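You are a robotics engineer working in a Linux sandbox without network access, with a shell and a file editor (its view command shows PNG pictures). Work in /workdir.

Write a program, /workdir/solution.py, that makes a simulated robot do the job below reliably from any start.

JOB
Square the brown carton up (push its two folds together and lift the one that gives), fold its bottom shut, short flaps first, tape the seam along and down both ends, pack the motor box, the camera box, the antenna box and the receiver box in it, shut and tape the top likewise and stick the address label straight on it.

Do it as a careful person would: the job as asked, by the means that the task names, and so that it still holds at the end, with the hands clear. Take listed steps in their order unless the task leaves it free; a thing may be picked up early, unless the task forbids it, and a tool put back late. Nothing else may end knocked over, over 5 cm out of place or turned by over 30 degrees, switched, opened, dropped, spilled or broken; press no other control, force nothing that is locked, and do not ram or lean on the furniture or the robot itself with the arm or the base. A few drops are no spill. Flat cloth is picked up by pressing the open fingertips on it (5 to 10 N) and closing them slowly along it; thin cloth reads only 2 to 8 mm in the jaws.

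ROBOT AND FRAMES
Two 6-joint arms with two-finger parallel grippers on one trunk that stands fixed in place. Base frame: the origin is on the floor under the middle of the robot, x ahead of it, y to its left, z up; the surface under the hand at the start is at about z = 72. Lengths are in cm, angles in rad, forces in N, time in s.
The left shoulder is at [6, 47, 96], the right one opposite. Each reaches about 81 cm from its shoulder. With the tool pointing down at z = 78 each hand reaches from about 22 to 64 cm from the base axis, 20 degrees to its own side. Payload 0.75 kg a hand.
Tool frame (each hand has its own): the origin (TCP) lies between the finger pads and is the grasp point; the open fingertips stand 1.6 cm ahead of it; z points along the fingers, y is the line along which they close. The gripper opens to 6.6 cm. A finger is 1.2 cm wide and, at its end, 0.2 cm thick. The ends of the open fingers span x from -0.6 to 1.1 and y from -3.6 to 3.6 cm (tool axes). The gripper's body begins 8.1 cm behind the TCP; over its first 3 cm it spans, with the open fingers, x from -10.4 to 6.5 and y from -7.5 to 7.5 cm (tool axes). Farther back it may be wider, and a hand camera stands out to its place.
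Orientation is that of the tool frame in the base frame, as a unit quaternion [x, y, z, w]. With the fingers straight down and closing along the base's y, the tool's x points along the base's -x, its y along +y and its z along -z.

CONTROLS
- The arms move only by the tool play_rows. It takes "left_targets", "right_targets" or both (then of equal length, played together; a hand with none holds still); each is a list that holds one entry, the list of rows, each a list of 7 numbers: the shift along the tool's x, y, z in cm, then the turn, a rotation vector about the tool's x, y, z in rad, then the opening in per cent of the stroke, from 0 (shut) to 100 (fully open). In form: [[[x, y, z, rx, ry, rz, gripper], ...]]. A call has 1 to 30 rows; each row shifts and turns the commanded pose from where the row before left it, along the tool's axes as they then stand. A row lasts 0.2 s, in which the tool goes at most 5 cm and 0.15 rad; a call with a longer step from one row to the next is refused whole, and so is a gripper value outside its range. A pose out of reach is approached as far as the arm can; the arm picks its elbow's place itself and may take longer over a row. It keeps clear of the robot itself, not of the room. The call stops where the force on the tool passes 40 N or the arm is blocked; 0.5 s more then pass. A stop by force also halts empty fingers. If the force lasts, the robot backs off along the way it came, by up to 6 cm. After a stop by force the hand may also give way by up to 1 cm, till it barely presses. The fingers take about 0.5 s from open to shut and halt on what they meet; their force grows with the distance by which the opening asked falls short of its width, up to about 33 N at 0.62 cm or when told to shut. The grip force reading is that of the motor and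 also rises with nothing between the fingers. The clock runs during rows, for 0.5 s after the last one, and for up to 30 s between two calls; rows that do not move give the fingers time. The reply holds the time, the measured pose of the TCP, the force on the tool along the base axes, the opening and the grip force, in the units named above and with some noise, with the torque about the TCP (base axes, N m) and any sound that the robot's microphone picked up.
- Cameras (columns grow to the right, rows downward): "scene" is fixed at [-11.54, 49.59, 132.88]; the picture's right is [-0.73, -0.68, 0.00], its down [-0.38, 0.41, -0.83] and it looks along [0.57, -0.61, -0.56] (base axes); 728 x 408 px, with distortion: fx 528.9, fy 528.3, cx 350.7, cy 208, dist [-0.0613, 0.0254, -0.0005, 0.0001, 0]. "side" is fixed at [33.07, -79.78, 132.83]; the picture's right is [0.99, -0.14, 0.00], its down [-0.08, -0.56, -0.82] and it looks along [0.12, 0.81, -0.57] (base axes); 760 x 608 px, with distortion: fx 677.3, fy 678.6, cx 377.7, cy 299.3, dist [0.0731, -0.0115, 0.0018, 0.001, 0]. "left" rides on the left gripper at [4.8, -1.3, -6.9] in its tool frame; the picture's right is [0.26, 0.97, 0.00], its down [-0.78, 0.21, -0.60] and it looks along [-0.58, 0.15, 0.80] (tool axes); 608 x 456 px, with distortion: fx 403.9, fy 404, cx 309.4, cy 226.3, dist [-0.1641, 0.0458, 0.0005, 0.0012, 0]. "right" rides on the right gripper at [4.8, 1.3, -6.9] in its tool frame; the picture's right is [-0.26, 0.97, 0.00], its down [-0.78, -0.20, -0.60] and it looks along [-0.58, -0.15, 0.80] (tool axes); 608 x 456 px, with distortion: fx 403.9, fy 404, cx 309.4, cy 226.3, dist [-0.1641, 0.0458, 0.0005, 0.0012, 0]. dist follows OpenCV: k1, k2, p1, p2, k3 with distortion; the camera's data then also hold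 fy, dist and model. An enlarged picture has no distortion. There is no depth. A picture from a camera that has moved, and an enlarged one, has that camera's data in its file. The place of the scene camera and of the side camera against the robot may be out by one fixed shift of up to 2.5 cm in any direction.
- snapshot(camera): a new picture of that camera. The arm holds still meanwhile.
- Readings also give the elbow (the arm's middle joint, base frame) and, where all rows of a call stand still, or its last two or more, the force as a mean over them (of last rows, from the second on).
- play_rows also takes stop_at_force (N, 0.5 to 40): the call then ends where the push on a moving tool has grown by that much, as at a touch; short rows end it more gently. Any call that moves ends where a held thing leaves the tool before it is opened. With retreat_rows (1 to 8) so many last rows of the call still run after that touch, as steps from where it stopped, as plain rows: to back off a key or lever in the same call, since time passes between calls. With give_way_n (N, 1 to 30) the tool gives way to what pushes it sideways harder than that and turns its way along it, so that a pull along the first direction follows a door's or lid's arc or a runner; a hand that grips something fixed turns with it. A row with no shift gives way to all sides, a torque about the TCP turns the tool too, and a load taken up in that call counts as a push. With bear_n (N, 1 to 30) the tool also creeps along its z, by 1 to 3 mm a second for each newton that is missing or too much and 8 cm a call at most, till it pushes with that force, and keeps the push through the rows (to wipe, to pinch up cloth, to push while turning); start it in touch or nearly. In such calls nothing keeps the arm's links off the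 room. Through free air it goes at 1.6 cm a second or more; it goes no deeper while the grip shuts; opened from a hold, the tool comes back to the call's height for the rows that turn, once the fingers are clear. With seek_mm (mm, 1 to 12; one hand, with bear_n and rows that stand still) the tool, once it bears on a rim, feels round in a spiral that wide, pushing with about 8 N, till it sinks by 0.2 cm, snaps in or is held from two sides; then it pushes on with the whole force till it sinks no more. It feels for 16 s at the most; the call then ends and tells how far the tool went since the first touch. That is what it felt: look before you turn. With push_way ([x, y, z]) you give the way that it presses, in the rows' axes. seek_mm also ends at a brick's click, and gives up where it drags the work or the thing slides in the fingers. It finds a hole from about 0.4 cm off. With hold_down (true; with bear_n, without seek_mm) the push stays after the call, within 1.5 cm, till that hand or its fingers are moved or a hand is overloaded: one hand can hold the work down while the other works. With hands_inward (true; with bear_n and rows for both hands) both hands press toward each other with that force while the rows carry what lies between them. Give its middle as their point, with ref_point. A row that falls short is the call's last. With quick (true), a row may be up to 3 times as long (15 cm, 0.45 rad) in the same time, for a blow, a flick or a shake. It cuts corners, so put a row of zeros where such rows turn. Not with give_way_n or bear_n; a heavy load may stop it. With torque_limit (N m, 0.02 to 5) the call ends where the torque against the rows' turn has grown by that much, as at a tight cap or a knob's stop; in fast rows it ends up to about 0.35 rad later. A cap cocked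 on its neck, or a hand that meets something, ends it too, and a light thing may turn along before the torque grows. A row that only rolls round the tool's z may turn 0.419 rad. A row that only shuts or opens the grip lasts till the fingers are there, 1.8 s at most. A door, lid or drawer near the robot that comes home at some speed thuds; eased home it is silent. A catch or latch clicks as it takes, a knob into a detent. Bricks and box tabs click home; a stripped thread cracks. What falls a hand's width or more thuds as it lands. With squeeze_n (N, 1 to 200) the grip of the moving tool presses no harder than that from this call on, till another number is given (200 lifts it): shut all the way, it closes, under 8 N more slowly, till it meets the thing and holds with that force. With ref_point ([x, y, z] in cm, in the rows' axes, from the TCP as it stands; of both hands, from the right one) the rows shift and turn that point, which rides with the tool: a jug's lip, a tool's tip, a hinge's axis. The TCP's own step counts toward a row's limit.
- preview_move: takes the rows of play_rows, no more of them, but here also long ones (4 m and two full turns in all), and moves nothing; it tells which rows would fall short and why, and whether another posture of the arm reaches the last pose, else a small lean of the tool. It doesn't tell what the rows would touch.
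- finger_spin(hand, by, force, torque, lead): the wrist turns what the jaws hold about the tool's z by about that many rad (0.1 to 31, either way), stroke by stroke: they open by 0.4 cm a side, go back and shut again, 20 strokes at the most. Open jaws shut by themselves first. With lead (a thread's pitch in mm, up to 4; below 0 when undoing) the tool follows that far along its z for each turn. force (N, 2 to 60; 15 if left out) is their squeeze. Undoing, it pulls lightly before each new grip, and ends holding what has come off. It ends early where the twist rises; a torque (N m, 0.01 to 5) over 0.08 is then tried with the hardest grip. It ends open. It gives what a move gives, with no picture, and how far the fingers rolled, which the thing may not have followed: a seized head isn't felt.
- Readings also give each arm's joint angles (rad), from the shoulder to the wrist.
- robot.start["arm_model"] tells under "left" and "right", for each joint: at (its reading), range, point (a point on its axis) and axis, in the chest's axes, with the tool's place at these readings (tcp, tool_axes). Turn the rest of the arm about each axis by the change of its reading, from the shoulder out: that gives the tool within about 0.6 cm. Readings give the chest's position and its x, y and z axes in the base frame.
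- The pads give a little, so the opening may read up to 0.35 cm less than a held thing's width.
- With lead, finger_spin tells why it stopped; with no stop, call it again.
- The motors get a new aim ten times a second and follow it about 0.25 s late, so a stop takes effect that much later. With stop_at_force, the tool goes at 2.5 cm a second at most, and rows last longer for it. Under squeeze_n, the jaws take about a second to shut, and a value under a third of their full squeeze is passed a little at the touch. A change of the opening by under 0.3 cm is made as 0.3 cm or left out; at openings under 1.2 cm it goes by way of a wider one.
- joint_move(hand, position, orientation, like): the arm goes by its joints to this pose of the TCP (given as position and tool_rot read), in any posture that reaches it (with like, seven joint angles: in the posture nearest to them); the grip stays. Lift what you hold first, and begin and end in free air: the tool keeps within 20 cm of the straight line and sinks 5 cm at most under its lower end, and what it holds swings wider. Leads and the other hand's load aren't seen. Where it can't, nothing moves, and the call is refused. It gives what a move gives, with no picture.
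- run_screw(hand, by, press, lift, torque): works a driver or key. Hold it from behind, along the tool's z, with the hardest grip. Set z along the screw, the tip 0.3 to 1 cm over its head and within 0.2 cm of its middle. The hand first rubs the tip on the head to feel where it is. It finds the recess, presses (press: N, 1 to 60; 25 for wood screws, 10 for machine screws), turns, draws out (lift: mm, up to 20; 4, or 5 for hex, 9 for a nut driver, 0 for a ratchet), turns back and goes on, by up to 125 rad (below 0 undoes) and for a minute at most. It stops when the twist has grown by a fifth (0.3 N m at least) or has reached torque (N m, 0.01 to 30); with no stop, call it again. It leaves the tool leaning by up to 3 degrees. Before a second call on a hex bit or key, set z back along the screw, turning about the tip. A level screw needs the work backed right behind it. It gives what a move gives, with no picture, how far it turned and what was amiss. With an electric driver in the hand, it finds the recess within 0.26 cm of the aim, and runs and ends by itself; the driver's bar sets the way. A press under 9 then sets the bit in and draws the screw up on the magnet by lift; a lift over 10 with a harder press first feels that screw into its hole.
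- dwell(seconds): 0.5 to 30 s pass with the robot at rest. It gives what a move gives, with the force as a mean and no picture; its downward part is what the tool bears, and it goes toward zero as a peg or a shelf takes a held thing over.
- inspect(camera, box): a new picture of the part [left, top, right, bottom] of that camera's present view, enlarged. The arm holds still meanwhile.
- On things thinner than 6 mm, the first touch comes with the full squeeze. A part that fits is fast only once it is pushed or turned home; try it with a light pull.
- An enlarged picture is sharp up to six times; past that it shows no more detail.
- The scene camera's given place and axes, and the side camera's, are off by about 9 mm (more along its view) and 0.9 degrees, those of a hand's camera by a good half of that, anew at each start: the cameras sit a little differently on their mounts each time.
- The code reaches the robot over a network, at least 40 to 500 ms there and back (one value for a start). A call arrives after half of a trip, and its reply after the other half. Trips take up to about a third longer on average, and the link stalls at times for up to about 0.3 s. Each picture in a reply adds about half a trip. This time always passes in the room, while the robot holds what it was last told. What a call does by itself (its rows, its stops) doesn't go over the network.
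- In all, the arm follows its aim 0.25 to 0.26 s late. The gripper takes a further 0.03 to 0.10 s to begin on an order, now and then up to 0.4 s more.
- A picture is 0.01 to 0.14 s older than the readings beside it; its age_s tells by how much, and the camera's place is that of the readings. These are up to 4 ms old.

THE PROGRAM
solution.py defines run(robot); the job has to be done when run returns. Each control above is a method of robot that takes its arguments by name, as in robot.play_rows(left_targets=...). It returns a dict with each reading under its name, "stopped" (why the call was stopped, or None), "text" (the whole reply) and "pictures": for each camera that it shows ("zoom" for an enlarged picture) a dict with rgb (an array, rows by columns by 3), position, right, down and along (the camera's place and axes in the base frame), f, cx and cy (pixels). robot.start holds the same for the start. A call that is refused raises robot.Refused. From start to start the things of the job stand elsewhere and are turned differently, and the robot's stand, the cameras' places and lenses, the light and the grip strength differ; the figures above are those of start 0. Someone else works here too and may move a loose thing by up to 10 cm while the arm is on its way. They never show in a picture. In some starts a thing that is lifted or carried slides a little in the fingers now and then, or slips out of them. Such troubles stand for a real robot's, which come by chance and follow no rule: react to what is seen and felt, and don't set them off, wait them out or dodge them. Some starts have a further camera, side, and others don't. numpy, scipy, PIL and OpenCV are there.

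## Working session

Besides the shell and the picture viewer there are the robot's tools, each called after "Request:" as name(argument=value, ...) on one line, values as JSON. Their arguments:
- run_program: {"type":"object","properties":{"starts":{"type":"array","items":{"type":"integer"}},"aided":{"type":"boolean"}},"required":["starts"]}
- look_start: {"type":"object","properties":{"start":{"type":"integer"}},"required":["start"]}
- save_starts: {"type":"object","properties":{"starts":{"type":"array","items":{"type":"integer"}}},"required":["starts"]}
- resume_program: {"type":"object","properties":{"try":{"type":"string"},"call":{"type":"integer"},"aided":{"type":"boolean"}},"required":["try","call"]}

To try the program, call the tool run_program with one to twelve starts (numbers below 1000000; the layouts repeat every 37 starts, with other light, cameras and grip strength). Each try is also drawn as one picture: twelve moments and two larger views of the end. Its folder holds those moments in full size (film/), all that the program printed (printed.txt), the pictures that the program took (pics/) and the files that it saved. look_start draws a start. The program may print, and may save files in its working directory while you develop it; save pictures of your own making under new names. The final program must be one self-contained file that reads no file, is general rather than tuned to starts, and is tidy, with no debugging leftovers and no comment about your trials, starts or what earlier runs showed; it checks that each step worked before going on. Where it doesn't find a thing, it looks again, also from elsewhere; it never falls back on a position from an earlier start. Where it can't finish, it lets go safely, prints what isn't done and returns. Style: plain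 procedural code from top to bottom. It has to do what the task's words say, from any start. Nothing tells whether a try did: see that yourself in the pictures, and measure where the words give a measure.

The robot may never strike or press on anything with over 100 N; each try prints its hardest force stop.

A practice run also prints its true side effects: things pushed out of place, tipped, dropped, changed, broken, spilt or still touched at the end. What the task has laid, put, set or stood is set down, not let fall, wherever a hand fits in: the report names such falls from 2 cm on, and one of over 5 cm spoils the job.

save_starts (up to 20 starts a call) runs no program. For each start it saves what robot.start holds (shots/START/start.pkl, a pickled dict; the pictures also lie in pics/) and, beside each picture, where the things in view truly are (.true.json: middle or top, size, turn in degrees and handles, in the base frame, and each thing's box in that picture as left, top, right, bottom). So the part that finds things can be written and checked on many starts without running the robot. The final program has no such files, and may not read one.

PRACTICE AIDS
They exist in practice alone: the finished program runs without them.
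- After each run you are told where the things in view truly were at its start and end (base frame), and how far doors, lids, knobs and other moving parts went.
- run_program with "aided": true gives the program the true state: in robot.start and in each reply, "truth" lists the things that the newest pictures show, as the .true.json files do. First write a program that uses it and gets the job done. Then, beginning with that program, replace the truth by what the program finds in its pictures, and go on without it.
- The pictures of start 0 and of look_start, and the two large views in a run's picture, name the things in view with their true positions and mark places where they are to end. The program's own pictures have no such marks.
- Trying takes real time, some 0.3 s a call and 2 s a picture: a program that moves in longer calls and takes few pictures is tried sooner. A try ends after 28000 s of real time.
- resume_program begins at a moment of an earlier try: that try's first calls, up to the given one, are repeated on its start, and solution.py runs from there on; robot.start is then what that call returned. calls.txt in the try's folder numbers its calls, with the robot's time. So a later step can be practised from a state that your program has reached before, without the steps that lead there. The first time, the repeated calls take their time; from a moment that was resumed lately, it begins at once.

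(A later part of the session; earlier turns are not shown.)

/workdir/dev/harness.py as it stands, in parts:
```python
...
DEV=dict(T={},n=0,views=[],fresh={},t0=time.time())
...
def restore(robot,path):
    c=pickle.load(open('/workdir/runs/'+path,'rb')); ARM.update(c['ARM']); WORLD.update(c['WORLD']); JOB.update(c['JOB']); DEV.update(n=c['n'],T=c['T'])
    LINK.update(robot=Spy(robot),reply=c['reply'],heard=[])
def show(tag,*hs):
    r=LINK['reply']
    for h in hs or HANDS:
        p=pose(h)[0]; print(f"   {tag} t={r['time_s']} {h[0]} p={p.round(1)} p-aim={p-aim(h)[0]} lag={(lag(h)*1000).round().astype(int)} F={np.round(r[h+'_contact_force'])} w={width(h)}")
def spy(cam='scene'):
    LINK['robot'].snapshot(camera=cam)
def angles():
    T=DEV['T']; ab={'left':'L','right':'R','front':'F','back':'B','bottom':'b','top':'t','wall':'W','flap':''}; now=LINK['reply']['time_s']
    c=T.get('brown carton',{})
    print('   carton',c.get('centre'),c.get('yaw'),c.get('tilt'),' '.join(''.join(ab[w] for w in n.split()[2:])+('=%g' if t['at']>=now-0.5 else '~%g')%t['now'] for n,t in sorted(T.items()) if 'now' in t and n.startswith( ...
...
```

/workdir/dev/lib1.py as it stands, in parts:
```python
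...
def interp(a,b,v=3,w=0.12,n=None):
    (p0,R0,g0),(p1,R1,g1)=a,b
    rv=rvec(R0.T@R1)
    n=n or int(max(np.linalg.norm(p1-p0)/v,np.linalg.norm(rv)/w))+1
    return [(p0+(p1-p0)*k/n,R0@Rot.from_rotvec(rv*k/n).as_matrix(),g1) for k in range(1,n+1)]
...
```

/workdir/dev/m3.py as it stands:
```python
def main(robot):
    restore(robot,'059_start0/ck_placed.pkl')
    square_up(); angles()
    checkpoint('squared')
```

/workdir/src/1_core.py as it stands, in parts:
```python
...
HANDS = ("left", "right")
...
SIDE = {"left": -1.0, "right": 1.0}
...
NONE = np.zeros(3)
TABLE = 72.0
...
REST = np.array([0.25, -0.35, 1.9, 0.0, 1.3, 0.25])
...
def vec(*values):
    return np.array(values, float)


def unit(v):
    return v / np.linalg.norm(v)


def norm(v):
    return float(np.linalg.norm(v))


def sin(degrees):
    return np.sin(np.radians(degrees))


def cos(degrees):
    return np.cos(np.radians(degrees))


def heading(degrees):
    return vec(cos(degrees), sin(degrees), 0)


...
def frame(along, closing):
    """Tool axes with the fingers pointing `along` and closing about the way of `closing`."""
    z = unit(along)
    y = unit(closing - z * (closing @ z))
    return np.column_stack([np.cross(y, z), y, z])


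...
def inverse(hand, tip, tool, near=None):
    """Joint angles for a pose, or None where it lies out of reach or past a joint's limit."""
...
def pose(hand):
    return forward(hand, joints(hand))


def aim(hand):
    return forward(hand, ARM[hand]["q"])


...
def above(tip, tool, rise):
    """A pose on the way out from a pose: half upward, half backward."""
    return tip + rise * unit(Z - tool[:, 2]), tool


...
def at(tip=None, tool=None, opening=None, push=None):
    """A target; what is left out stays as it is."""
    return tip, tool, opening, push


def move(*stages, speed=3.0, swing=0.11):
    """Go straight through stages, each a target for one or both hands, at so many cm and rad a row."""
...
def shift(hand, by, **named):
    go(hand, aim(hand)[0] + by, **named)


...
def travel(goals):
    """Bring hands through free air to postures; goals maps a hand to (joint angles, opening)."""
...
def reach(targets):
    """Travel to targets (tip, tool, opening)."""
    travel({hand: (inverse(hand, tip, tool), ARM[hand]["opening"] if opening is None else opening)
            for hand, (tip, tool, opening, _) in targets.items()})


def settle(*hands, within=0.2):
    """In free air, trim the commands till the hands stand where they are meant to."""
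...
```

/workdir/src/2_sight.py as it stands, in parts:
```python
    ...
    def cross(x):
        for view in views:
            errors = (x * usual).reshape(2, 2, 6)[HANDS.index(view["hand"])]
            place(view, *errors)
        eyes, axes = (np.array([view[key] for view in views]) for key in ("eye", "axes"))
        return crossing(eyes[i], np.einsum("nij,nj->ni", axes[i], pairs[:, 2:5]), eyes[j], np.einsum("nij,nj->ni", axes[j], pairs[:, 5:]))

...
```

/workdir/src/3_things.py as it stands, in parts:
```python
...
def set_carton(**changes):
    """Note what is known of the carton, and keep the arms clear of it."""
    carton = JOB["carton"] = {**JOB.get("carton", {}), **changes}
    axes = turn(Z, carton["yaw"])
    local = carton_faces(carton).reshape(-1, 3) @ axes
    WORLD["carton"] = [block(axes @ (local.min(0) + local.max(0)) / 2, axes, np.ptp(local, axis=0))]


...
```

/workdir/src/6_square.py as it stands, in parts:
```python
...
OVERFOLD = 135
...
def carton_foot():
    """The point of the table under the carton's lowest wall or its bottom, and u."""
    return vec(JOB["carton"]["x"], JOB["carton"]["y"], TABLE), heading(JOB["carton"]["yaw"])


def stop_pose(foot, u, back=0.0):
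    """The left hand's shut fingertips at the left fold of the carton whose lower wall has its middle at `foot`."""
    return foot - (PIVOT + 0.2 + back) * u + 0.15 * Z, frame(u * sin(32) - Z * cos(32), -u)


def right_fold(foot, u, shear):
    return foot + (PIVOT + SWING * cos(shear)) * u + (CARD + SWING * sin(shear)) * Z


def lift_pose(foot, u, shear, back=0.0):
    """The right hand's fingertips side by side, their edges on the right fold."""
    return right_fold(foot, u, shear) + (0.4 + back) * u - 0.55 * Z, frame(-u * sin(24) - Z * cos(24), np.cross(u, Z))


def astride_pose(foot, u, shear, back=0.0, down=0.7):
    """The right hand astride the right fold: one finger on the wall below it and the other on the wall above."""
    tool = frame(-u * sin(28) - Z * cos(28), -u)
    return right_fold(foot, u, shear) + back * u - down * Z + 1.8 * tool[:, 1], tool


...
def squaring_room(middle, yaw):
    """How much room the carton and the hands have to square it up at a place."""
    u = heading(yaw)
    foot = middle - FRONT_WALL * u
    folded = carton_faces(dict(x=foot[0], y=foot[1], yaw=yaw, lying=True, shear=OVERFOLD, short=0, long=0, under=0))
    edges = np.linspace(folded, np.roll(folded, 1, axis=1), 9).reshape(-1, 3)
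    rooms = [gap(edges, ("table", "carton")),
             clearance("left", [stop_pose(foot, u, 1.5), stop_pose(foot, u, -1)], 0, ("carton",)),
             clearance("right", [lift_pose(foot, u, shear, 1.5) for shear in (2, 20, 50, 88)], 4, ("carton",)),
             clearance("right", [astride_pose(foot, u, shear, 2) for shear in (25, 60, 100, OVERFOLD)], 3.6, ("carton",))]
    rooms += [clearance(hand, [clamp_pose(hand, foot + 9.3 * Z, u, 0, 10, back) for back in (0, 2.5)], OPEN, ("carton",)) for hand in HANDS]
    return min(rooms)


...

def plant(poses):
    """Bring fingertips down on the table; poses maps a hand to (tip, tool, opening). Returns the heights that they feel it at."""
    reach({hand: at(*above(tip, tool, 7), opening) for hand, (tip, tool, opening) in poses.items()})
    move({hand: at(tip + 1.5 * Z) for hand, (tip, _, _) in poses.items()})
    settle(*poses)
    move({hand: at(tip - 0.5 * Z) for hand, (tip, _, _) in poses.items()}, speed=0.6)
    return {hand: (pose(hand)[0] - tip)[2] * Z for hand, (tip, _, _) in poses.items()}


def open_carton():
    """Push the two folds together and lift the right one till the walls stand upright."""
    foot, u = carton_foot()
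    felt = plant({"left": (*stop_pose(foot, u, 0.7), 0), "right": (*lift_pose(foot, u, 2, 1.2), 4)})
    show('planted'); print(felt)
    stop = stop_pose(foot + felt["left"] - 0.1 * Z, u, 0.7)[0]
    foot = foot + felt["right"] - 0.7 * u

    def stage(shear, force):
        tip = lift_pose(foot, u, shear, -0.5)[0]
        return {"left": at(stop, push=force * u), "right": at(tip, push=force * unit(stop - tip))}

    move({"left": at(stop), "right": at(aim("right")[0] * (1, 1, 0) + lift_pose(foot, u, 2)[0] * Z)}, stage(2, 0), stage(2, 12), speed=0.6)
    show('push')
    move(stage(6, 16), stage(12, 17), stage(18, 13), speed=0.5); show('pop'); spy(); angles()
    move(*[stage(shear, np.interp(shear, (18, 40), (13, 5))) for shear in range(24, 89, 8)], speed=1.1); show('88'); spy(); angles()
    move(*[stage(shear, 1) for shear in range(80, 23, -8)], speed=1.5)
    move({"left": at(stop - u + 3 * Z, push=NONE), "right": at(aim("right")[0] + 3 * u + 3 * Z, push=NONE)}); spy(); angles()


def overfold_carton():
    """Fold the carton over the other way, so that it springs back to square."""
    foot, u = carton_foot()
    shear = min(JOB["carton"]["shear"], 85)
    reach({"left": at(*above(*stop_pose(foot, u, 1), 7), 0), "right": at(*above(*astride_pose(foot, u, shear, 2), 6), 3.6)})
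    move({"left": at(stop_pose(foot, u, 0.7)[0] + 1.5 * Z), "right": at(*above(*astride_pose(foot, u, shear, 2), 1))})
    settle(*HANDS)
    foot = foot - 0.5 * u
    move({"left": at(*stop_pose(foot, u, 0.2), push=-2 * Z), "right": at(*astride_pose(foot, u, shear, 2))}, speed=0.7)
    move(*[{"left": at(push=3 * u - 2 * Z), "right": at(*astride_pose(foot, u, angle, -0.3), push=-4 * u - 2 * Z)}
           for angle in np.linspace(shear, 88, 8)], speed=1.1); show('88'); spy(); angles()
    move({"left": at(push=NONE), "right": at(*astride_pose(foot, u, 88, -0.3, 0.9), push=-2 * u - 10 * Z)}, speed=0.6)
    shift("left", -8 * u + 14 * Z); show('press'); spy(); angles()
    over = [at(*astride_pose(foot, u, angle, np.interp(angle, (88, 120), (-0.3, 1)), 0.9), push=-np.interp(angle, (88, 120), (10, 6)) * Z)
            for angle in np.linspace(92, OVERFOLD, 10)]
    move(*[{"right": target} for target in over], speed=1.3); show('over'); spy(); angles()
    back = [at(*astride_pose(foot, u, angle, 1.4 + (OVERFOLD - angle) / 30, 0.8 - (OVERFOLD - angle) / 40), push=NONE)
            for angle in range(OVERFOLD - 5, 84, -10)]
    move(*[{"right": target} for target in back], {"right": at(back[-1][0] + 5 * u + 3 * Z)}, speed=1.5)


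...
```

Request:
resume_program(try="059_start0", call=92, aided=true)

```text
start 0: the program ran to its end; ended at 155 s after 9 calls; force stops 0; side effects: ct carton right is still touched; ct motor is still touched; ct camera is still touched; ct antenna is still touched; ct receiver is still touched; ct carton left is still touched; picture: runs/066_start0/film.png
truly, at the start (base frame, cm): brown carton middle [44.3, -10.8, 72.2], turned -108.0 degrees; motor box middle [37.4, 23.9, 74.0], turned 157.0 degrees; brown carton inside top [40.1, -9.4, 79.8], turned -108.0 degrees; camera box middle [31.3, 6.9, 73.8], turned 117.0 degrees; antenna box middle [46.6, 22.0, 73.4], turned -79.0 degrees; receiver box middle [41.0, 9.2, 73.2], turned 88.0 degrees; address label middle [56.1, 13.2, 79.5], turned -66.0 degrees; label feeder middle [59.6, 14.8, 75.7], turned -66.0 degrees; brown carton left bottom flap middle [37.3, -4.9, 72.8], turned to 0.0 degrees (shut 90.0, open 0.0); brown carton back bottom flap middle [31.3, -22.4, 73.1], turned to 0.0 degrees (shut 90.0, open 0.0); brown carton front bottom flap middle [35.9, -8.1, 72.2], turned to 0.0 degrees (shut 90.0, open 0.0); brown carton back wall middle [39.8, -25.1, 73.1], turned to 178.0 degrees (shut 90.0, open 0.0); brown carton right bottom flap middle [30.6, -25.8, 72.4], turned to -0.0 degrees (shut 90.0, open 0.0); brown carton left wall middle [45.4, -7.5, 72.8], turned to 2.0 degrees (shut 90.0, open 0.0); brown carton right wall middle [38.7, -28.4, 72.4], turned to 2.0 degrees (shut 90.0, open 0.0); brown carton back top flap middle [48.2, -27.8, 73.1], turned to 0.0 degrees (shut 90.0, open 0.0)
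truly, at the end (base frame, cm): brown carton middle [39.6, -8.5, 75.9], turned -82.0 degrees; motor box middle [13.9, 4.6, 85.3], turned 89.0 degrees; brown carton inside top [34.8, -6.5, 83.1], turned -82.0 degrees; camera box middle [14.1, -5.1, 85.1], turned 178.0 degrees; antenna box middle [4.1, 4.7, 84.7], turned 179.0 degrees; receiver box middle [3.9, -4.9, 84.5], turned -1.0 degrees; address label middle [56.1, 13.2, 79.5], turned -66.0 degrees; brown carton left wall middle [39.1, -5.0, 75.3], turned to 2.0 degrees (shut 90.0, open 0.0); brown carton right wall middle [42.0, -25.6, 82.5], turned to 2.0 degrees (shut 90.0, open 0.0); brown carton left top flap middle [47.5, -3.8, 75.3], turned to 0.0 degrees (shut 90.0, open 0.0); brown carton left bottom flap middle [30.7, -6.2, 75.3], turned to 0.2 degrees (shut 90.0, open 0.0); brown carton right bottom flap middle [33.6, -26.8, 82.5], turned to 0.0 degrees (shut 90.0, open 0.0); brown carton right top flap middle [50.4, -24.4, 82.5], turned to -0.0 degrees (shut 90.0, open 0.0); brown carton back wall middle [41.5, -22.1, 81.9], turned to 178.0 degrees (shut 90.0, open 0.0); brown carton front top flap middle [48.4, -7.3, 75.9], turned to 0.0 degrees (shut 90.0, open 0.0); brown carton front bottom flap middle [30.8, -9.7, 75.9], turned to 0.1 degrees (shut 90.0, open 0.0)
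truly, parts that move: brown carton left bottom flap turns from 90 (shut) to 0 (open) degrees: 0 at the start, 0 to 0.3 on the way, 0.2 at the end; brown carton back bottom flap turns from 90 (shut) to 0 (open) degrees: 0 at the start, 0 to 0 on the way, 0 at the end; brown carton front bottom flap turns from 90 (shut) to 0 (open) degrees: 0 at the start, 0 to 0.1 on the way, 0.1 at the end; brown carton back wall turns from 90 (shut) to 0 (open) degrees: 178 at the start, 178 to 178 on the way, 178 at the end; brown carton right bottom flap turns from 90 (shut) to 0 (open) degrees: -0 at the start, -0 to -0 on the way, 0 at the end; brown carton left wall turns from 90 (shut) to 0 (open) degrees: 2 at the start, 2 to 2 on the way, 2 at the end; brown carton right wall turns from 90 (shut) to 0 (open) degrees: 2 at the start, 2 to 2 on the way, 2 at the end; brown carton back top flap turns from 90 (shut) to 0 (open) degrees: 0 at the start, 0 to 0 on the way, 0 at the end
   planted t=145.8 l p=[37.6  1.6 72.1] p-aim=[ 0.2  -0.04  0.43] lag=[ -1   9   2  28   1 -32] F=[-10.  13.  16.] w=0.0
   planted t=145.8 r p=[ 42.4 -37.5  72.4] p-aim=[ 0.16 -0.07  0.54] lag=[  5  11   4   5 -17   1] F=[-16.  -2.  21.] w=3.89
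{'left': array([-0.  , -0.  , -0.07]), 'right': array([0.  , 0.  , 0.04])}
   push t=148.7 l p=[37.8  1.7 72.1] p-aim=[0.4  0.05 0.17] lag=[  4   1   7  18  -1 -29] F=[ 2. 11.  0.] w=0.0
   push t=148.7 r p=[ 42.1 -35.2  72.4] p-aim=[ 0.24 -0.09  0.04] lag=[  8  -2   3 -16  -1  13] F=[  9. -14.  -4.] w=3.98
   pop t=151.5 l p=[37.9  1.8 72.2] p-aim=[0.56 0.11 0.21] lag=[ 9  1  5 -5 -1 14] F=[ 6.  9. -0.] w=0.0
   pop t=151.5 r p=[ 42.  -34.8  76.2] p-aim=[ 0.14 -0.42 -0.21] lag=[ 20 -10   2 -21  -6  24] F=[  8. -16.  -7.] w=3.98
   carton [39.0, -9.5, 73.4] -84.0 6 Bb~0 Bt=0 BW=178 Fb~0.1 Ft=0 Lb=0.3 Lt=0 LW=2 Rb=0 Rt=-0 RW=2
      154.8 STOP stopped in row 13 (right hand): the arm was blocked; the commanded pose is now the measured one
Traceback (most recent call last):
  File "solution.py", line 1340, in run
    try: main(robot)
         ~~~~^^^^^^^
  File "solution.py", line 1345, in main
    square_up(); angles()
    ~~~~~~~~~^^
  File "solution.py", line 1268, in square_up
    open_carton()
    ~~~~~~~~~~~^^
  File "solution.py", line 1241, in open_carton
    move(*[stage(shear, np.interp(shear, (18, 40), (13, 5))) for shear in range(24, 89, 8)], speed=1.1); show('88'); spy(); angles()
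    ~~~~^^^^^^^^^^^^^^^^^^^^^^^^^^^^^^^^^^^^^^^^^^^^^^^^^^^^^^^^^^^^^^^^^^^^^^^^^^^^^^^^^^^^^^^^^^^^^^^
  File "solution.py", line 409, in move
    play(tracks)
    ~~~~^^^^^^^^
  File "solution.py", line 371, in play
    raise Trouble(reply["stopped"])
<run_path>.Trouble: stopped in row 13 (right hand): the arm was blocked; the commanded pose is now the measured one
END t 154.8 calls 101 real 17
```

```bash
cd /workdir && cat > dev/m4.py <<'E'
def main(robot):
    restore(robot,'059_start0/ck_placed.pkl')
    def truth():
        spy(); c=DEV['T']['brown carton']; return vec(*c['centre'][:2],TABLE),heading(c['yaw'])
    def lw():
        spy(); T=DEV['T']; return T['brown carton left wall']['now'],T['brown carton'].get('tilt',0)
    first=True; last=None
    for tl,cll,hl,t,cl,op,h in CASES:
      try:
        foot,u=truth(); v=np.cross(Z,u)
        R=frame(-u*sin(t)-Z*cos(t),-v if cl=='v' else -u); P=foot+25.3*u; RL=frame(u*sin(tl)-Z*cos(tl),-v if cll=='v' else -u); L=foot-12.2*u
        if first: travel({"left": (inverse("left",L+6*Z,RL), 0),"right": (inverse("right",P+2*u+5*Z,R), op)}); first=False
        move({"left": at(L+1.5*Z,RL), "right": at(P+2*u+1.5*Z,R,op)}); settle(*HANDS)
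        move({"left": at(L-0.3*Z), "right": at(P+2*u-0.2*Z)}, speed=0.6)
        z=np.array([pose(x)[0][2] for x in HANDS]); L[2]=z[0]+hl; P[2]=z[1]+h
        move({"left": at(L), "right": at(P+2*u)}); move({"left": at(L), "right": at(P+1.2*u)}); settle(*HANDS,within=0.06)
        move({"right": at(P-u)},{"left": at(push=3*u), "right": at(push=-3*u)}, speed=0.6)
        z0=np.array([pose(x)[0][2] for x in HANDS])-z; u0=np.array([(pose(x)[0]-foot)@u for x in HANDS])
        move({"left": at(push=9*u), "right": at(push=-9*u)},{"right": at(P+2.8*Z-1.2*u)},speed=0.6); out=[lw()]
        for f in (12,15,18):
            if out[-1][0]>7 or out[-1][1]==0: break
            move(*[{"left": at(push=f*u), "right": at(push=-f*u)}]*2); out.append(lw())
        print(tl,cll,hl,'|',t,cl,op,h,'table',z,'dz',z0,'u',u0,out)
        move({"left": at(push=3*u), "right": at(push=-3*u)},{"right": at(P+0.3*Z)},{"left": at(L+0.5*u+1.5*Z,push=NONE), "right": at(P+2*u+1*Z,push=NONE)},speed=1)
      except Trouble: show('stop'); move({h:at(aim(h)[0]+2*Z+SIDE[h]*u) for h in HANDS})
CASES=[(32,'u',0,24,'v',4,h) for h in (0.05,0.15,0.25,0.35,0.45,0.6)]+[(32,'u',0.15,24,'v',4,h) for h in (0,0.15,0.3)]+[(32,'u',0,28,'u',0,h) for h in (0.4,0.6,0.8)]
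E
dev/mk dev/m4.py
```

```text
03:51:13
```

Request:
resume_program(try="059_start0", call=92, aided=true)

```text
start 0: the program ran to its end; ended at 351 s after 213 calls; force stops 0; side effects: ct carton is still touched; ct carton right is still touched; ct carton back is still touched; ct motor is still touched; ct camera is still touched; ct antenna is still touched; picture: runs/067_start0/film.png
truly, at the start (base frame, cm): brown carton middle [44.3, -10.8, 72.2], turned -108.0 degrees; motor box middle [37.4, 23.9, 74.0], turned 157.0 degrees; brown carton inside top [40.1, -9.4, 79.8], turned -108.0 degrees; camera box middle [31.3, 6.9, 73.8], turned 117.0 degrees; antenna box middle [46.6, 22.0, 73.4], turned -79.0 degrees; receiver box middle [41.0, 9.2, 73.2], turned 88.0 degrees; address label middle [56.1, 13.2, 79.5], turned -66.0 degrees; label feeder middle [59.6, 14.8, 75.7], turned -66.0 degrees; brown carton left bottom flap middle [37.3, -4.9, 72.8], turned to 0.0 degrees (shut 90.0, open 0.0); brown carton back bottom flap middle [31.3, -22.4, 73.1], turned to 0.0 degrees (shut 90.0, open 0.0); brown carton front bottom flap middle [35.9, -8.1, 72.2], turned to 0.0 degrees (shut 90.0, open 0.0); brown carton back wall middle [39.8, -25.1, 73.1], turned to 178.0 degrees (shut 90.0, open 0.0); brown carton right bottom flap middle [30.6, -25.8, 72.4], turned to -0.0 degrees (shut 90.0, open 0.0); brown carton left wall middle [45.4, -7.5, 72.8], turned to 2.0 degrees (shut 90.0, open 0.0); brown carton right wall middle [38.7, -28.4, 72.4], turned to 2.0 degrees (shut 90.0, open 0.0); brown carton back top flap middle [48.2, -27.8, 73.1], turned to 0.0 degrees (shut 90.0, open 0.0)
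truly, at the end (base frame, cm): brown carton middle [36.8, -8.9, 73.7], turned -90.0 degrees; motor box middle [13.9, 4.6, 85.3], turned 89.0 degrees; brown carton inside top [32.4, -8.9, 81.4], turned -90.0 degrees; camera box middle [14.1, -5.1, 85.1], turned 178.0 degrees; antenna box middle [4.1, 4.7, 84.7], turned 179.0 degrees; receiver box middle [3.9, -4.9, 84.5], turned -1.0 degrees; address label middle [56.1, 13.2, 79.5], turned -66.0 degrees; brown carton left wall middle [36.8, -5.4, 74.4], turned to 2.0 degrees (shut 90.0, open 0.0); brown carton right wall middle [36.7, -27.5, 74.1], turned to 2.0 degrees (shut 90.0, open 0.0); brown carton left bottom flap middle [28.3, -5.4, 74.5], turned to -0.2 degrees (shut 90.0, open 0.0); brown carton back wall middle [36.7, -23.9, 74.7], turned to 178.0 degrees (shut 90.0, open 0.0); brown carton right bottom flap middle [28.2, -27.4, 74.2], turned to 0.5 degrees (shut 90.0, open 0.0); brown carton left top flap middle [45.3, -5.5, 74.3], turned to -0.1 degrees (shut 90.0, open 0.0); brown carton right top flap middle [45.2, -27.5, 74.0], turned to 0.5 degrees (shut 90.0, open 0.0); brown carton back bottom flap middle [27.8, -23.9, 74.8], turned to -0.2 degrees (shut 90.0, open 0.0); brown carton front bottom flap middle [27.9, -8.9, 73.9], turned to 0.6 degrees (shut 90.0, open 0.0)
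truly, parts that move: brown carton left bottom flap turns from 90 (shut) to 0 (open) degrees: 0 at the start, -0.3 to 0.3 on the way, -0.2 at the end; brown carton back bottom flap turns from 90 (shut) to 0 (open) degrees: 0 at the start, -0.2 to 0 on the way, -0.2 at the end; brown carton front bottom flap turns from 90 (shut) to 0 (open) degrees: 0 at the start, 0 to 0.8 on the way, 0.6 at the end; brown carton back wall turns from 90 (shut) to 0 (open) degrees: 178 at the start, 166.5 to 178 on the way, 178 at the end; brown carton right bottom flap turns from 90 (shut) to 0 (open) degrees: -0 at the start, -0 to 0.6 on the way, 0.5 at the end; brown carton left wall turns from 90 (shut) to 0 (open) degrees: 2 at the start, 2 to 13.6 on the way, 2 at the end; brown carton right wall turns from 90 (shut) to 0 (open) degrees: 2 at the start, 2 to 13.5 on the way, 2 at the end; brown carton back top flap turns from 90 (shut) to 0 (open) degrees: 0 at the start, -0.1 to 0.1 on the way, -0.1 at the end
32 u 0 | 24 v 4 0.05 table [72.07 72.38] dz [0.05 0.01] u [-12.39  24.71] [(2.0, 4), (2.0, 5), (2.0, 5), (2.0, 5)]
32 u 0 | 24 v 4 0.15 table [72.19 72.44] dz [0.04 0.21] u [-12.35  24.75] [(7.6, 2)]
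32 u 0 | 24 v 4 0.25 table [72.15 72.42] dz [-0.01  0.32] u [-12.28  24.81] [(2.0, 4), (13.1, 0)]
32 u 0 | 24 v 4 0.35 table [72.14 72.4 ] dz [0.04 0.44] u [-12.35  24.75] [(2.0, 1), (2.0, 1), (2.0, 1), (2.0, 2)]
32 u 0 | 24 v 4 0.45 table [72.12 72.36] dz [0.27 0.36] u [-12.09  25.  ] [(2.2, 4), (12.8, 0)]
32 u 0 | 24 v 4 0.6 table [72.11 72.38] dz [-0.02  0.8 ] u [-12.26  24.78] [(2.0, 1), (2.0, 1), (2.0, 2), (2.0, 2)]
32 u 0.15 | 24 v 4 0 table [72.08 72.36] dz [0.27 0.14] u [-12.23  24.84] [(2.0, 4), (12.0, 1)]
32 u 0.15 | 24 v 4 0.15 table [72.19 72.37] dz [0.2  0.27] u [-12.37  24.64] [(2.0, 4), (13.6, 1)]
32 u 0.15 | 24 v 4 0.3 table [72.13 72.35] dz [0.17 0.53] u [-12.4   24.72] [(2.0, 2), (2.0, 2), (2.0, 3), (2.0, 3)]
32 u 0 | 28 u 0 0.4 table [72.12 72.04] dz [-0.08  0.59] u [-12.33  24.64] [(2.0, 4), (2.0, 5), (2.0, 5), (2.0, 5)]
32 u 0 | 28 u 0 0.6 table [72.45 72.36] dz [-0.38  0.69] u [-12.56  24.35] [(2.0, 5), (2.0, 5), (2.0, 5), (2.0, 5)]
32 u 0 | 28 u 0 0.8 table [72.38 72.34] dz [-0.23  0.8 ] u [-12.57  24.28] [(2.0, 5), (2.0, 5), (2.0, 5), (2.0, 5)]
END t 350.9 calls 305 real 288
```

```bash
cd /workdir && python3 - <<'E'
p='src/6_square.py'; s=open(p).read()
a=s.index("def plant"); b=s.index("def overfold_carton")
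s=s[:a]+'''def open_carton():
    """Push the two folds together and lift the right one till the walls stand upright; returns whether it gave.

    It gives only when the fingertips bear on the cut edge of the card, so their height is taken from a touch on the table.
    """
    foot, u = carton_foot()
    starts = {"left": stop_pose(foot, u, 0.9), "right": lift_pose(foot, u, 2, 1.3)}
    reach({hand: at(*above(*start, 7), opening) for (hand, start), opening in zip(starts.items(), (0, 2.4))})
    move({hand: at(tip + 1.5 * Z) for hand, (tip, _) in starts.items()})
    settle(*HANDS)
    move({hand: at(tip - 0.45 * Z) for hand, (tip, _) in starts.items()}, speed=0.6)
    stop, start = (tip + (pose(hand)[0] - tip) * Z for hand, (tip, _) in starts.items())
    rise = 0.16
    for _ in range(4):
        move({"left": at(stop + 0.05 * Z, push=NONE), "right": at(start + rise * Z, push=NONE)}, {"right": at(start + rise * Z - 0.7 * u)})
        settle("right", within=0.06)
        move({"right": at(start + rise * Z - 3 * u)}, {"left": at(push=3 * u), "right": at(push=-3 * u)}, speed=0.6)
        error = (pose("right")[0] - start)[2] - 0.24
        print('   nose',error)
        if abs(error) < 0.11:
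            break
        rise -= 0.8 * error
    span = norm(pose("right")[0] - pose("left")[0])
    nose = pose("right")[0] - 0.6 * u - right_fold(foot, u, 2)

    def stages(shears, forces):
        tips = [right_fold(foot, u, shear) + nose for shear in shears]
        return [{"left": at(push=force * u), "right": at(tip, push=force * unit(stop - tip))} for tip, force in zip(tips, forces)]

    move(*stages((2, 6, 12, 18, 24, 32, 40), (10, 14, 15, 12, 9, 6, 4)), speed=0.7)
    gave = 1.1 < span - norm(pose("right")[0] - pose("left")[0]) < 3.6
    show('40'); spy(); angles(); print('  closer',span - norm(pose("right")[0] - pose("left")[0]))
    if gave:
        move(*stages(range(48, 89, 8), [4] * 6), *stages(range(80, 23, -8), [1] * 8), speed=1.3)
    else:
        move(*stages((30, 15, 4), (3, 3, 1)), speed=1.3)
    move({hand: at(aim(hand)[0] + 2.5 * SIDE[hand] * u + Z, push=NONE) for hand in HANDS}); spy(); angles()
    return gave


'''+s[b:]
s=s.replace('(2, 20, 50, 88)], 4,','(2, 20, 50, 88)], 2.4,')
open(p,'w').write(s)
E
dev/mk dev/m3.py
```

```text
03:57:17
```

Request:
resume_program(try="059_start0", call=92, aided=true)

```text
start 0: the program ran to its end; ended at 194 s after 35 calls; force stops 0; side effects: ct motor is still touched; ct camera is still touched; ct antenna is still touched; ct receiver is still touched; picture: runs/068_start0/film.png
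truly, at the start (base frame, cm): brown carton middle [44.3, -10.8, 72.2], turned -108.0 degrees; motor box middle [37.4, 23.9, 74.0], turned 157.0 degrees; brown carton inside top [40.1, -9.4, 79.8], turned -108.0 degrees; camera box middle [31.3, 6.9, 73.8], turned 117.0 degrees; antenna box middle [46.6, 22.0, 73.4], turned -79.0 degrees; receiver box middle [41.0, 9.2, 73.2], turned 88.0 degrees; address label middle [56.1, 13.2, 79.5], turned -66.0 degrees; label feeder middle [59.6, 14.8, 75.7], turned -66.0 degrees; brown carton left bottom flap middle [37.3, -4.9, 72.8], turned to 0.0 degrees (shut 90.0, open 0.0); brown carton back bottom flap middle [31.3, -22.4, 73.1], turned to 0.0 degrees (shut 90.0, open 0.0); brown carton front bottom flap middle [35.9, -8.1, 72.2], turned to 0.0 degrees (shut 90.0, open 0.0); brown carton back wall middle [39.8, -25.1, 73.1], turned to 178.0 degrees (shut 90.0, open 0.0); brown carton right bottom flap middle [30.6, -25.8, 72.4], turned to -0.0 degrees (shut 90.0, open 0.0); brown carton left wall middle [45.4, -7.5, 72.8], turned to 2.0 degrees (shut 90.0, open 0.0); brown carton right wall middle [38.7, -28.4, 72.4], turned to 2.0 degrees (shut 90.0, open 0.0); brown carton back top flap middle [48.2, -27.8, 73.1], turned to 0.0 degrees (shut 90.0, open 0.0)
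truly, at the end (base frame, cm): brown carton middle [39.5, -11.8, 72.2], turned -85.0 degrees; motor box middle [13.9, 4.6, 85.3], turned 89.0 degrees; brown carton inside top [35.0, -12.2, 79.8], turned -85.0 degrees; camera box middle [14.1, -5.1, 85.1], turned 178.0 degrees; antenna box middle [4.1, 4.7, 84.7], turned 179.0 degrees; receiver box middle [3.9, -4.9, 84.5], turned -1.0 degrees; address label middle [56.1, 13.2, 79.5], turned -66.0 degrees; brown carton back bottom flap middle [30.8, -15.1, 87.3], turned to 0.0 degrees (shut 90.0, open 0.0); brown carton back wall middle [39.7, -14.3, 87.3], turned to 99.5 degrees (shut 90.0, open 0.0); brown carton right bottom flap middle [32.1, -25.0, 79.7], turned to 0.0 degrees (shut 90.0, open 0.0); brown carton back top flap middle [48.5, -13.5, 87.3], turned to 0.0 degrees (shut 90.0, open 0.0); brown carton left bottom flap middle [30.1, -2.7, 79.8], turned to 0.3 degrees (shut 90.0, open 0.0); brown carton right wall middle [40.6, -24.2, 79.7], turned to 80.5 degrees (shut 90.0, open 0.0); brown carton left wall middle [38.6, -1.9, 79.8], turned to 80.5 degrees (shut 90.0, open 0.0); brown carton left top flap middle [47.0, -1.1, 79.8], turned to 0.0 degrees (shut 90.0, open 0.0); brown carton right top flap middle [49.1, -23.4, 79.7], turned to -0.0 degrees (shut 90.0, open 0.0)
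truly, parts that move: brown carton left bottom flap turns from 90 (shut) to 0 (open) degrees: 0 at the start, 0 to 0.3 on the way, 0.3 at the end; brown carton back bottom flap turns from 90 (shut) to 0 (open) degrees: 0 at the start, 0 to 0 on the way, 0 at the end; brown carton front bottom flap turns from 90 (shut) to 0 (open) degrees: 0 at the start, 0 to 0.1 on the way, 0.1 at the end; brown carton back wall turns from 90 (shut) to 0 (open) degrees: 178 at the start, 45 to 178 on the way, 99.5 at the end; brown carton right bottom flap turns from 90 (shut) to 0 (open) degrees: -0 at the start, -0 to -0 on the way, 0 at the end; brown carton left wall turns from 90 (shut) to 0 (open) degrees: 2 at the start, 2 to 135 on the way, 80.5 at the end; brown carton right wall turns from 90 (shut) to 0 (open) degrees: 2 at the start, 2 to 135 on the way, 80.5 at the end; brown carton back top flap turns from 90 (shut) to 0 (open) degrees: 0 at the start, 0 to 0 on the way, 0 at the end
   nose -0.020081876791129494
   40 t=156.3 l p=[37.4  2.2 72.1] p-aim=[ 0.04  0.31 -0.08] lag=[  5   2  -5   5  -4 -10] F=[ 3.  2. -3.] w=0.0
   40 t=156.3 r p=[ 41.7 -31.3  81.8] p-aim=[ 0.26 -0.49  0.09] lag=[15  5 -6 -7  8  8] F=[ 0. -6. -6.] w=2.38
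   carton [39.0, -9.3, 72.2] -84.0 0 Bb~0 Bt=0 BW=140.2 Fb=0.1 Ft~0 Lb=0.3 Lt=0 LW=39.8 Rb=0 Rt=-0 RW=39.8
  closer 2.067118997506064
   carton [38.8, -9.3, 72.2] -85.0 0 Bb~0 Bt=0 BW=154.8 Fb=0.1 Ft~0 Lb=0.3 Lt=0 LW=25.2 Rb=0 Rt=-0 RW=25.2
     167.4 carton  x 38.7 y -8.6 yaw -84.2 shear 27.6 err [-0.1  0.5 -0.1] yaw 0.8 q=0.96 cpu 0.2
CHECKPOINT opened call 111 t=167.4 real=30
   88 t=180.9 l p=[37.7  3.3 72. ] p-aim=[ 0.24  0.08 -0.12] lag=[  5  -5   6   4  -2 -33] F=[-6. 11.  9.] w=0.0
   88 t=180.9 r p=[ 41.  -19.6  88.2] p-aim=[ 1.38 -1.84  0.76] lag=[49 20  0 14 -9 -7] F=[-12. -22.  18.] w=3.67
   carton [39.3, -8.4, 72.3] -83.0 1 Bb=0 Bt=0 BW=98.1 Fb~0.1 Ft~0 Lb=0.3 Lt=0 LW=81.9 Rb=0 Rt=-0 RW=81.9
   press t=184.1 l p=[36.7 10.9 86.1] p-aim=[ 0.04 -0.23 -0.02] lag=[ -6  -4   7  10   3 -16] F=[ 8. -8. -6.] w=0.0
   press t=184.1 r p=[ 40.5 -18.1  88.2] p-aim=[ 0.91 -0.39  0.97] lag=[12 20  7 14  7 -9] F=[-7. -6. 24.] w=3.44
   carton [39.5, -8.3, 72.2] -83.0 0 Bb=0 Bt=0 BW=92.9 Fb~0.1 Ft~0 Lb=0.3 Lt=0 LW=87.1 Rb=0 Rt=-0 RW=87.1
   over t=186.8 l p=[36.6 11.  86.1] p-aim=[-0.   -0.14 -0.01] lag=[ -5  -2   5  12   1 -18] F=[ 8. -7. -5.] w=0.0
   over t=186.8 r p=[39.9 -8.7 84.1] p-aim=[ 1.27 -0.67  1.27] lag=[ 21  23  11  29  -9 -17] F=[-10. -13.  23.] w=3.53
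   carton [40.3, -10.3, 72.2] -84.0 0 Bb=0 Bt=0 BW=45 Fb~0.1 Ft~0 Lb=0.3 Lt=0 LW=135 Rb=0 Rt=-0 RW=135
     193.3 carton  x 39.3 y -11.5 yaw -83.5 shear 81.6 err [-0.2  0.3 -0. ] yaw 1.5 q=0.95 cpu 0.4
   carton [39.5, -11.8, 72.2] -85.0 0 Bb=0 Bt=0 BW=99.5 Fb~0.1 Ft~0 Lb=0.3 Lt=0 LW=80.5 Rb=0 Rt=-0 RW=80.5
CHECKPOINT squared call 127 t=193.3 real=57
END t 193.3 calls 127 real 57
```

```bash
cd /workdir && cat runs/021_start18/printed.txt; grep -n "" runs/022_start18/calls.txt | tail -32 | tr '\n' ';'; grep "carton" runs/028_start18/printed.txt | head; grep "carton" runs/032_start18/printed.txt | head -12
```

```text
held t=62.4 r p=[ 43.7 -13.9  88.8] p-c=[ 0.98 -1.15  0.34] lag=[27  7  4 17 -8 -5] F=[-3. -6.  5.] Fe=[-1.3 -5.3  6.5] w=5.3
   carton [42.3, -1.2, 72.3] -97.0 1 Bb=0 Bt=0 BW=91.6 Fb=0 Ft=0 Lb=0 Lt=0 LW=88.4 Rb=-0 Rt=-0.1 RW=88.4
held t=95.2 r p=[ 43.7 -13.9  88.8] p-c=[ 1.05 -1.15  0.34] lag=[27  5  7 17 -9 -8] F=[-1. -6.  5.] Fe=[-1.4 -5.5  6.8] w=5.3
   carton [42.4, -1.2, 72.3] -97.0 1 Bb=0 Bt=0 BW=91.5 Fb=0 Ft=0 Lb=0 Lt=0 LW=88.5 Rb=-0 Rt=-0.1 RW=88.5
   carton [40.9, -1.8, 72.2] -101.0 0 Bb=0 Bt=0 BW=144 Fb=1 Ft=0 Lb=0 Lt=0 LW=36 Rb=-0 Rt=-0.1 RW=36
   carton [40.9, -2.0, 72.3] -101.0 0 Bb=0 Bt=0 BW=144 Fb=1 Ft=0 Lb=0 Lt=0 LW=36 Rb=-0 Rt=-0.1 RW=36
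25:25 36.0 s snapshot;26:26 37.5 s dwell;27:27 41.5 s play_rows;28:28 42.7 s play_rows;29:29 43.0 s snapshot;30:30 46.2 s play_rows;31:31 46.5 s snapshot;32:32 49.1 s play_rows;33:33 49.4 s snapshot;34:34 51.2 s play_rows;35:35 51.5 s snapshot;36:36 53.0 s dwell;37:37 55.0 s play_rows;38:38 55.4 s snapshot;39:39 57.4 s play_rows;40:40 57.7 s snapshot;41:41 59.5 s play_rows;42:42 59.8 s snapshot;43:43 61.5 s play_rows;44:44 61.9 s snapshot;45:45 64.0 s play_rows;46:46 64.4 s snapshot;47:47 65.8 s dwell;48:48 69.2 s play_rows;49:49 69.5 s snapshot;50:50 72.9 s play_rows;51:51 73.2 s snapshot;52:52 75.4 s play_rows;53:53 75.8 s snapshot;54:54 77.3 s play_rows;55:55 77.7 s snapshot;56:56 79.1 s dwell;   carton [41.7, -4.5, 72.2] -97.0 0 Bb=0 Bt=0 BW=91.5 Fb=0.4 Ft=0.2 Lb=0 Lt=0 LW=88.5 Rb=-0 Rt=-0.1 RW=88.5
   carton [41.6, -4.8, 80.0] -97.0 2 Bb=0 Bt=0 BW=91.8 Fb=0.4 Ft=0.2 Lb=0 Lt=0 LW=88.2 Rb=-0 Rt=-0.1 RW=88.2
   carton [36.2, -3.5, 80.2] -96.0 27 Bb=0 Bt=0 BW=91.8 Fb=0.4 Ft=0.2 Lb=0 Lt=0 LW=88.2 Rb=-0 Rt=-0.1 RW=88.2
   carton [30.0, -3.5, 84.5] -93.0 71 Bb=0 Bt=0 BW=90.8 Fb=0.4 Ft=0.2 Lb=0 Lt=0 LW=89.2 Rb=-0 Rt=-0.1 RW=89.2
   carton [30.0, -3.9, 84.6] -90.0 90 Bb=0 Bt=0.8 BW=89.7 Fb=0.4 Ft=0.2 Lb=0 Lt=0 LW=90.3 Rb=-0 Rt=-0.1 RW=90.3
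   carton [30.0, -3.9, 84.6] -90.0 90 Bb=0 Bt=0.8 BW=89.7 Fb=0.4 Ft=0.2 Lb=0 Lt=0 LW=90.3 Rb=-0 Rt=-0.1 RW=90.3
   carton [30.0, -3.9, 84.6] -90.0 90 Bb=0 Bt=0.8 BW=89.7 Fb=0.4 Ft=0.2 Lb=0 Lt=0 LW=90.3 Rb=-0 Rt=-0.1 RW=90.3
   carton [30.3, -3.9, 84.6] -90.0 90 Bb=0 Bt=0.8 BW=90.1 Fb=0.4 Ft=0.2 Lb=45 Lt=0 LW=89.9 Rb=44.7 Rt=-0.1 RW=89.9
   carton [30.2, -3.9, 84.6] -90.0 90 Bb=0 Bt=1.7 BW=90.1 Fb=0.4 Ft=0.2 Lb=106.9 Lt=0 LW=89.9 Rb=102.1 Rt=-0.1 RW=89.9
   carton [29.8, -3.9, 84.6] -90.0 90 Bb=0 Bt=-1 BW=90.3 Fb=0.4 Ft=0.2 Lb=133.3 Lt=0 LW=89.7 Rb=129.4 Rt=-0.1 RW=89.7
   carton [30.1, -3.9, 84.6] -90.0 90 Bb=0 Bt=1.2 BW=90.5 Fb=0.4 Ft=0.2 Lb=150.1 Lt=0 LW=89.5 Rb=147.2 Rt=-0.1 RW=89.5
   carton [30.1, -3.8, 84.6] -90.0 90 Bb=0 Bt=1 BW=91.2 Fb=0.4 Ft=0.2 Lb=165.5 Lt=0 LW=88.8 Rb=163.5 Rt=-0.1 RW=88.8
   carton [30.1, -3.7, 84.6] -90.0 90 Bb=0 Bt=1 BW=91.1 Fb=0.4 Ft=0.2 Lb=150.2 Lt=0 LW=88.9 Rb=151.2 Rt=-0.1 RW=88.9
   carton [30.1, -3.6, 84.6] -91.0 90 Bb=0 Bt=1 BW=91.6 Fb=0.4 Ft=0.2 Lb=96 Lt=0 LW=88.4 Rb=94.1 Rt=-0.1 RW=88.4
   carton [30.1, -3.6, 84.6] -91.0 90 Bb=0 Bt=1 BW=91.6 Fb=0.4 Ft=0.2 Lb=96 Lt=0 LW=88.4 Rb=94.1 Rt=-0.1 RW=88.4
```

```bash
cd /workdir && cat > dev/m4.py <<'E'
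def main(robot):
    restore(robot,'068_start0/ck_squared.pkl')
    travel({'left':(REST,0)})
    for f,sp in ((3,0.6),(8,1.5),(14,1.5),(20,1.5)):
      try:
        spy(); c=DEV['T']['brown carton']; foot,u=vec(*c['centre'][:2],TABLE),heading(c['yaw']); shear=DEV['T']['brown carton left wall']['now']
        set_carton(x=foot[0],y=foot[1],yaw=c['yaw'],shear=shear)
        reach({"right": at(*above(*astride_pose(foot, u, shear, 1.5), 4), 3.6)})
        move({"right": at(*astride_pose(foot, u, shear, 0.6, 0))},{"right": at(*astride_pose(foot, u, shear, 0.3, 0.5), push=-8 * Z)}, speed=0.8)
        over = [at(*astride_pose(foot, u, angle, np.interp(angle, (88, 120), (0, 1)), 0.5), push=-np.interp(angle, (88, 120), (8, 3)) * Z) for angle in np.linspace(shear, OVERFOLD, 10)]
        move(*[{"right": target} for target in over],{'right':at(push=-f*Z)}, speed=1.3); show('over','right'); spy(); angles()
        back = [at(*astride_pose(foot, u, angle, 1.4 + (OVERFOLD - angle) / 30, 0.8 - (OVERFOLD - angle) / 40), push=NONE) for angle in range(OVERFOLD - 5, 84, -10)]
        move(*[{"right": target} for target in back], speed=sp); spy(); angles()
        move({"right": at(back[-1][0] + 5 * u + 3 * Z)}, speed=1.5); spy(); angles()
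      except Trouble: show('stop'); shift('right',10*Z)
E
dev/mk dev/m4.py
```

```text
03:59:22
```

Request:
resume_program(try="068_start0", call=127, aided=true)

```text
start 0: the program ran to its end; ended at 253 s after 37 calls; force stops 0; side effects: ct motor is still touched; ct camera is still touched; ct antenna is still touched; ct receiver is still touched; picture: runs/069_start0/film.png
truly, at the start (base frame, cm): brown carton middle [44.3, -10.8, 72.2], turned -108.0 degrees; motor box middle [37.4, 23.9, 74.0], turned 157.0 degrees; brown carton inside top [40.1, -9.4, 79.8], turned -108.0 degrees; camera box middle [31.3, 6.9, 73.8], turned 117.0 degrees; antenna box middle [46.6, 22.0, 73.4], turned -79.0 degrees; receiver box middle [41.0, 9.2, 73.2], turned 88.0 degrees; address label middle [56.1, 13.2, 79.5], turned -66.0 degrees; label feeder middle [59.6, 14.8, 75.7], turned -66.0 degrees; brown carton left bottom flap middle [37.3, -4.9, 72.8], turned to 0.0 degrees (shut 90.0, open 0.0); brown carton back bottom flap middle [31.3, -22.4, 73.1], turned to 0.0 degrees (shut 90.0, open 0.0); brown carton front bottom flap middle [35.9, -8.1, 72.2], turned to 0.0 degrees (shut 90.0, open 0.0); brown carton back wall middle [39.8, -25.1, 73.1], turned to 178.0 degrees (shut 90.0, open 0.0); brown carton right bottom flap middle [30.6, -25.8, 72.4], turned to -0.0 degrees (shut 90.0, open 0.0); brown carton left wall middle [45.4, -7.5, 72.8], turned to 2.0 degrees (shut 90.0, open 0.0); brown carton right wall middle [38.7, -28.4, 72.4], turned to 2.0 degrees (shut 90.0, open 0.0); brown carton back top flap middle [48.2, -27.8, 73.1], turned to 0.0 degrees (shut 90.0, open 0.0)
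truly, at the end (base frame, cm): brown carton middle [39.2, -12.2, 72.2], turned -83.0 degrees; motor box middle [13.9, 4.6, 85.3], turned 89.0 degrees; brown carton inside top [34.8, -12.7, 79.8], turned -83.0 degrees; camera box middle [14.1, -5.1, 85.1], turned 178.0 degrees; antenna box middle [4.1, 4.7, 84.7], turned 179.0 degrees; receiver box middle [3.9, -4.9, 84.5], turned -1.0 degrees; address label middle [56.1, 13.2, 79.5], turned -66.0 degrees; brown carton right wall middle [40.5, -23.2, 79.9], turned to 90.5 degrees (shut 90.0, open 0.0); brown carton right bottom flap middle [32.1, -24.2, 79.9], turned to 0.0 degrees (shut 90.0, open 0.0); brown carton right top flap middle [48.9, -22.2, 79.9], turned to -0.0 degrees (shut 90.0, open 0.0); brown carton back wall middle [39.2, -12.0, 87.5], turned to 89.5 degrees (shut 90.0, open 0.0); brown carton back bottom flap middle [30.3, -13.1, 87.5], turned to 0.0 degrees (shut 90.0, open 0.0); brown carton back top flap middle [48.0, -11.0, 87.5], turned to 0.0 degrees (shut 90.0, open 0.0); brown carton front bottom flap middle [30.4, -13.3, 72.2], turned to 0.1 degrees (shut 90.0, open 0.0); brown carton front top flap middle [48.0, -11.1, 72.2], turned to 1.1 degrees (shut 90.0, open 0.0); red tape gun middle [49.9, -50.3, 74.9], turned -6.0 degrees
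truly, parts that move: brown carton left bottom flap turns from 90 (shut) to 0 (open) degrees: 0 at the start, 0 to 0.3 on the way, 0.3 at the end; brown carton back bottom flap turns from 90 (shut) to 0 (open) degrees: 0 at the start, 0 to 0 on the way, 0 at the end; brown carton front bottom flap turns from 90 (shut) to 0 (open) degrees: 0 at the start, 0 to 0.1 on the way, 0.1 at the end; brown carton back wall turns from 90 (shut) to 0 (open) degrees: 178 at the start, 45 to 178 on the way, 89.5 at the end; brown carton right bottom flap turns from 90 (shut) to 0 (open) degrees: -0 at the start, -0 to -0 on the way, 0 at the end; brown carton left wall turns from 90 (shut) to 0 (open) degrees: 2 at the start, 2 to 135 on the way, 90.6 at the end; brown carton right wall turns from 90 (shut) to 0 (open) degrees: 2 at the start, 2 to 135 on the way, 90.5 at the end; brown carton back top flap turns from 90 (shut) to 0 (open) degrees: 0 at the start, 0 to 0 on the way, 0 at the end
   over t=205.3 r p=[ 39.5 -11.7  83.2] p-aim=[ 0.05  0.02 -0.02] lag=[ -1  -5  11  13 -11 -10] F=[-8. -7.  3.] w=3.58
   carton [39.6, -11.3, 72.2] -84.0 0 Bb=0 Bt=0 BW=48.2 Fb=0.1 Ft=1.2 Lb~0.3 Lt~0 LW=131.8 Rb=0 Rt=-0 RW=131.8
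   carton [39.6, -11.4, 72.2] -84.0 0 Bb=0 Bt=0 BW=97.3 Fb=0.1 Ft=1.2 Lb~0.3 Lt~0 LW=82.7 Rb=0 Rt=-0 RW=82.7
   carton [39.6, -11.4, 72.2] -84.0 0 Bb=0 Bt=0 BW=97.3 Fb=0.1 Ft=1.2 Lb~0.3 Lt~0 LW~82.7 Rb=0 Rt=-0 RW=82.7
   over t=221.0 r p=[ 39.5 -11.   82.9] p-aim=[-0.14  0.27 -0.31] lag=[ -9 -11  10  12  -2 -11] F=[-4. -2.  5.] w=3.61
   carton [39.6, -10.7, 72.2] -84.0 0 Bb=0 Bt=0 BW=47.4 Fb=0.1 Ft=1.2 Lb~0.3 Lt~0 LW=132.6 Rb=0 Rt=-0 RW=132.6
   carton [39.5, -11.6, 72.2] -84.0 0 Bb=0 Bt=0 BW=94.9 Fb=0.1 Ft=1.2 Lb~0.3 Lt~0 LW=85.1 Rb=0 Rt=-0 RW=85.1
   carton [39.5, -11.6, 72.2] -84.0 0 Bb=0 Bt=0 BW=95.2 Fb=0.1 Ft=1.2 Lb~0.3 Lt~0 LW~85.1 Rb=0 Rt=-0 RW=84.8
   over t=233.7 r p=[ 39.3 -11.5  82.5] p-aim=[-0.17 -0.04 -0.74] lag=[ -9 -16   8  32  -1 -17] F=[-1. -0.  9.] w=3.64
   carton [39.4, -11.5, 72.2] -84.0 0 Bb=0 Bt=0 BW=45 Fb=0.1 Ft=1.2 Lb~0.3 Lt~0 LW=135 Rb=0 Rt=-0 RW=135
   carton [39.3, -12.0, 72.2] -84.0 0 Bb=0 Bt=0 BW=91.5 Fb=0.1 Ft=1.1 Lb~0.3 Lt~0 LW=88.5 Rb=0 Rt=-0 RW=88.5
   carton [39.3, -12.0, 72.2] -84.0 0 Bb=0 Bt=0 BW=91.7 Fb=0.1 Ft=1.1 Lb~0.3 Lt~0 LW~88.5 Rb=0 Rt=-0 RW=88.3
   over t=247.2 r p=[ 39.2 -11.8  82.5] p-aim=[-0.13  0.04 -0.72] lag=[-12 -17  13  39  -2 -21] F=[ 4.  4. 14.] w=3.67
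   carton [39.3, -11.8, 72.2] -84.0 0 Bb=0 Bt=0 BW=45 Fb=0.1 Ft=1.1 Lb~0.3 Lt~0 LW=135 Rb=0 Rt=-0 RW=135
   carton [39.2, -12.2, 72.2] -83.0 0 Bb=0 Bt=0 BW=89.4 Fb=0.1 Ft=1.1 Lb~0.3 Lt~0 LW=90.6 Rb=0 Rt=-0 RW=90.6
   carton [39.2, -12.2, 72.2] -83.0 0 Bb=0 Bt=0 BW=89.5 Fb=0.1 Ft=1.1 Lb~0.3 Lt~0 LW~90.6 Rb=0 Rt=-0 RW=90.5
END t 252.9 calls 164 real 115
```

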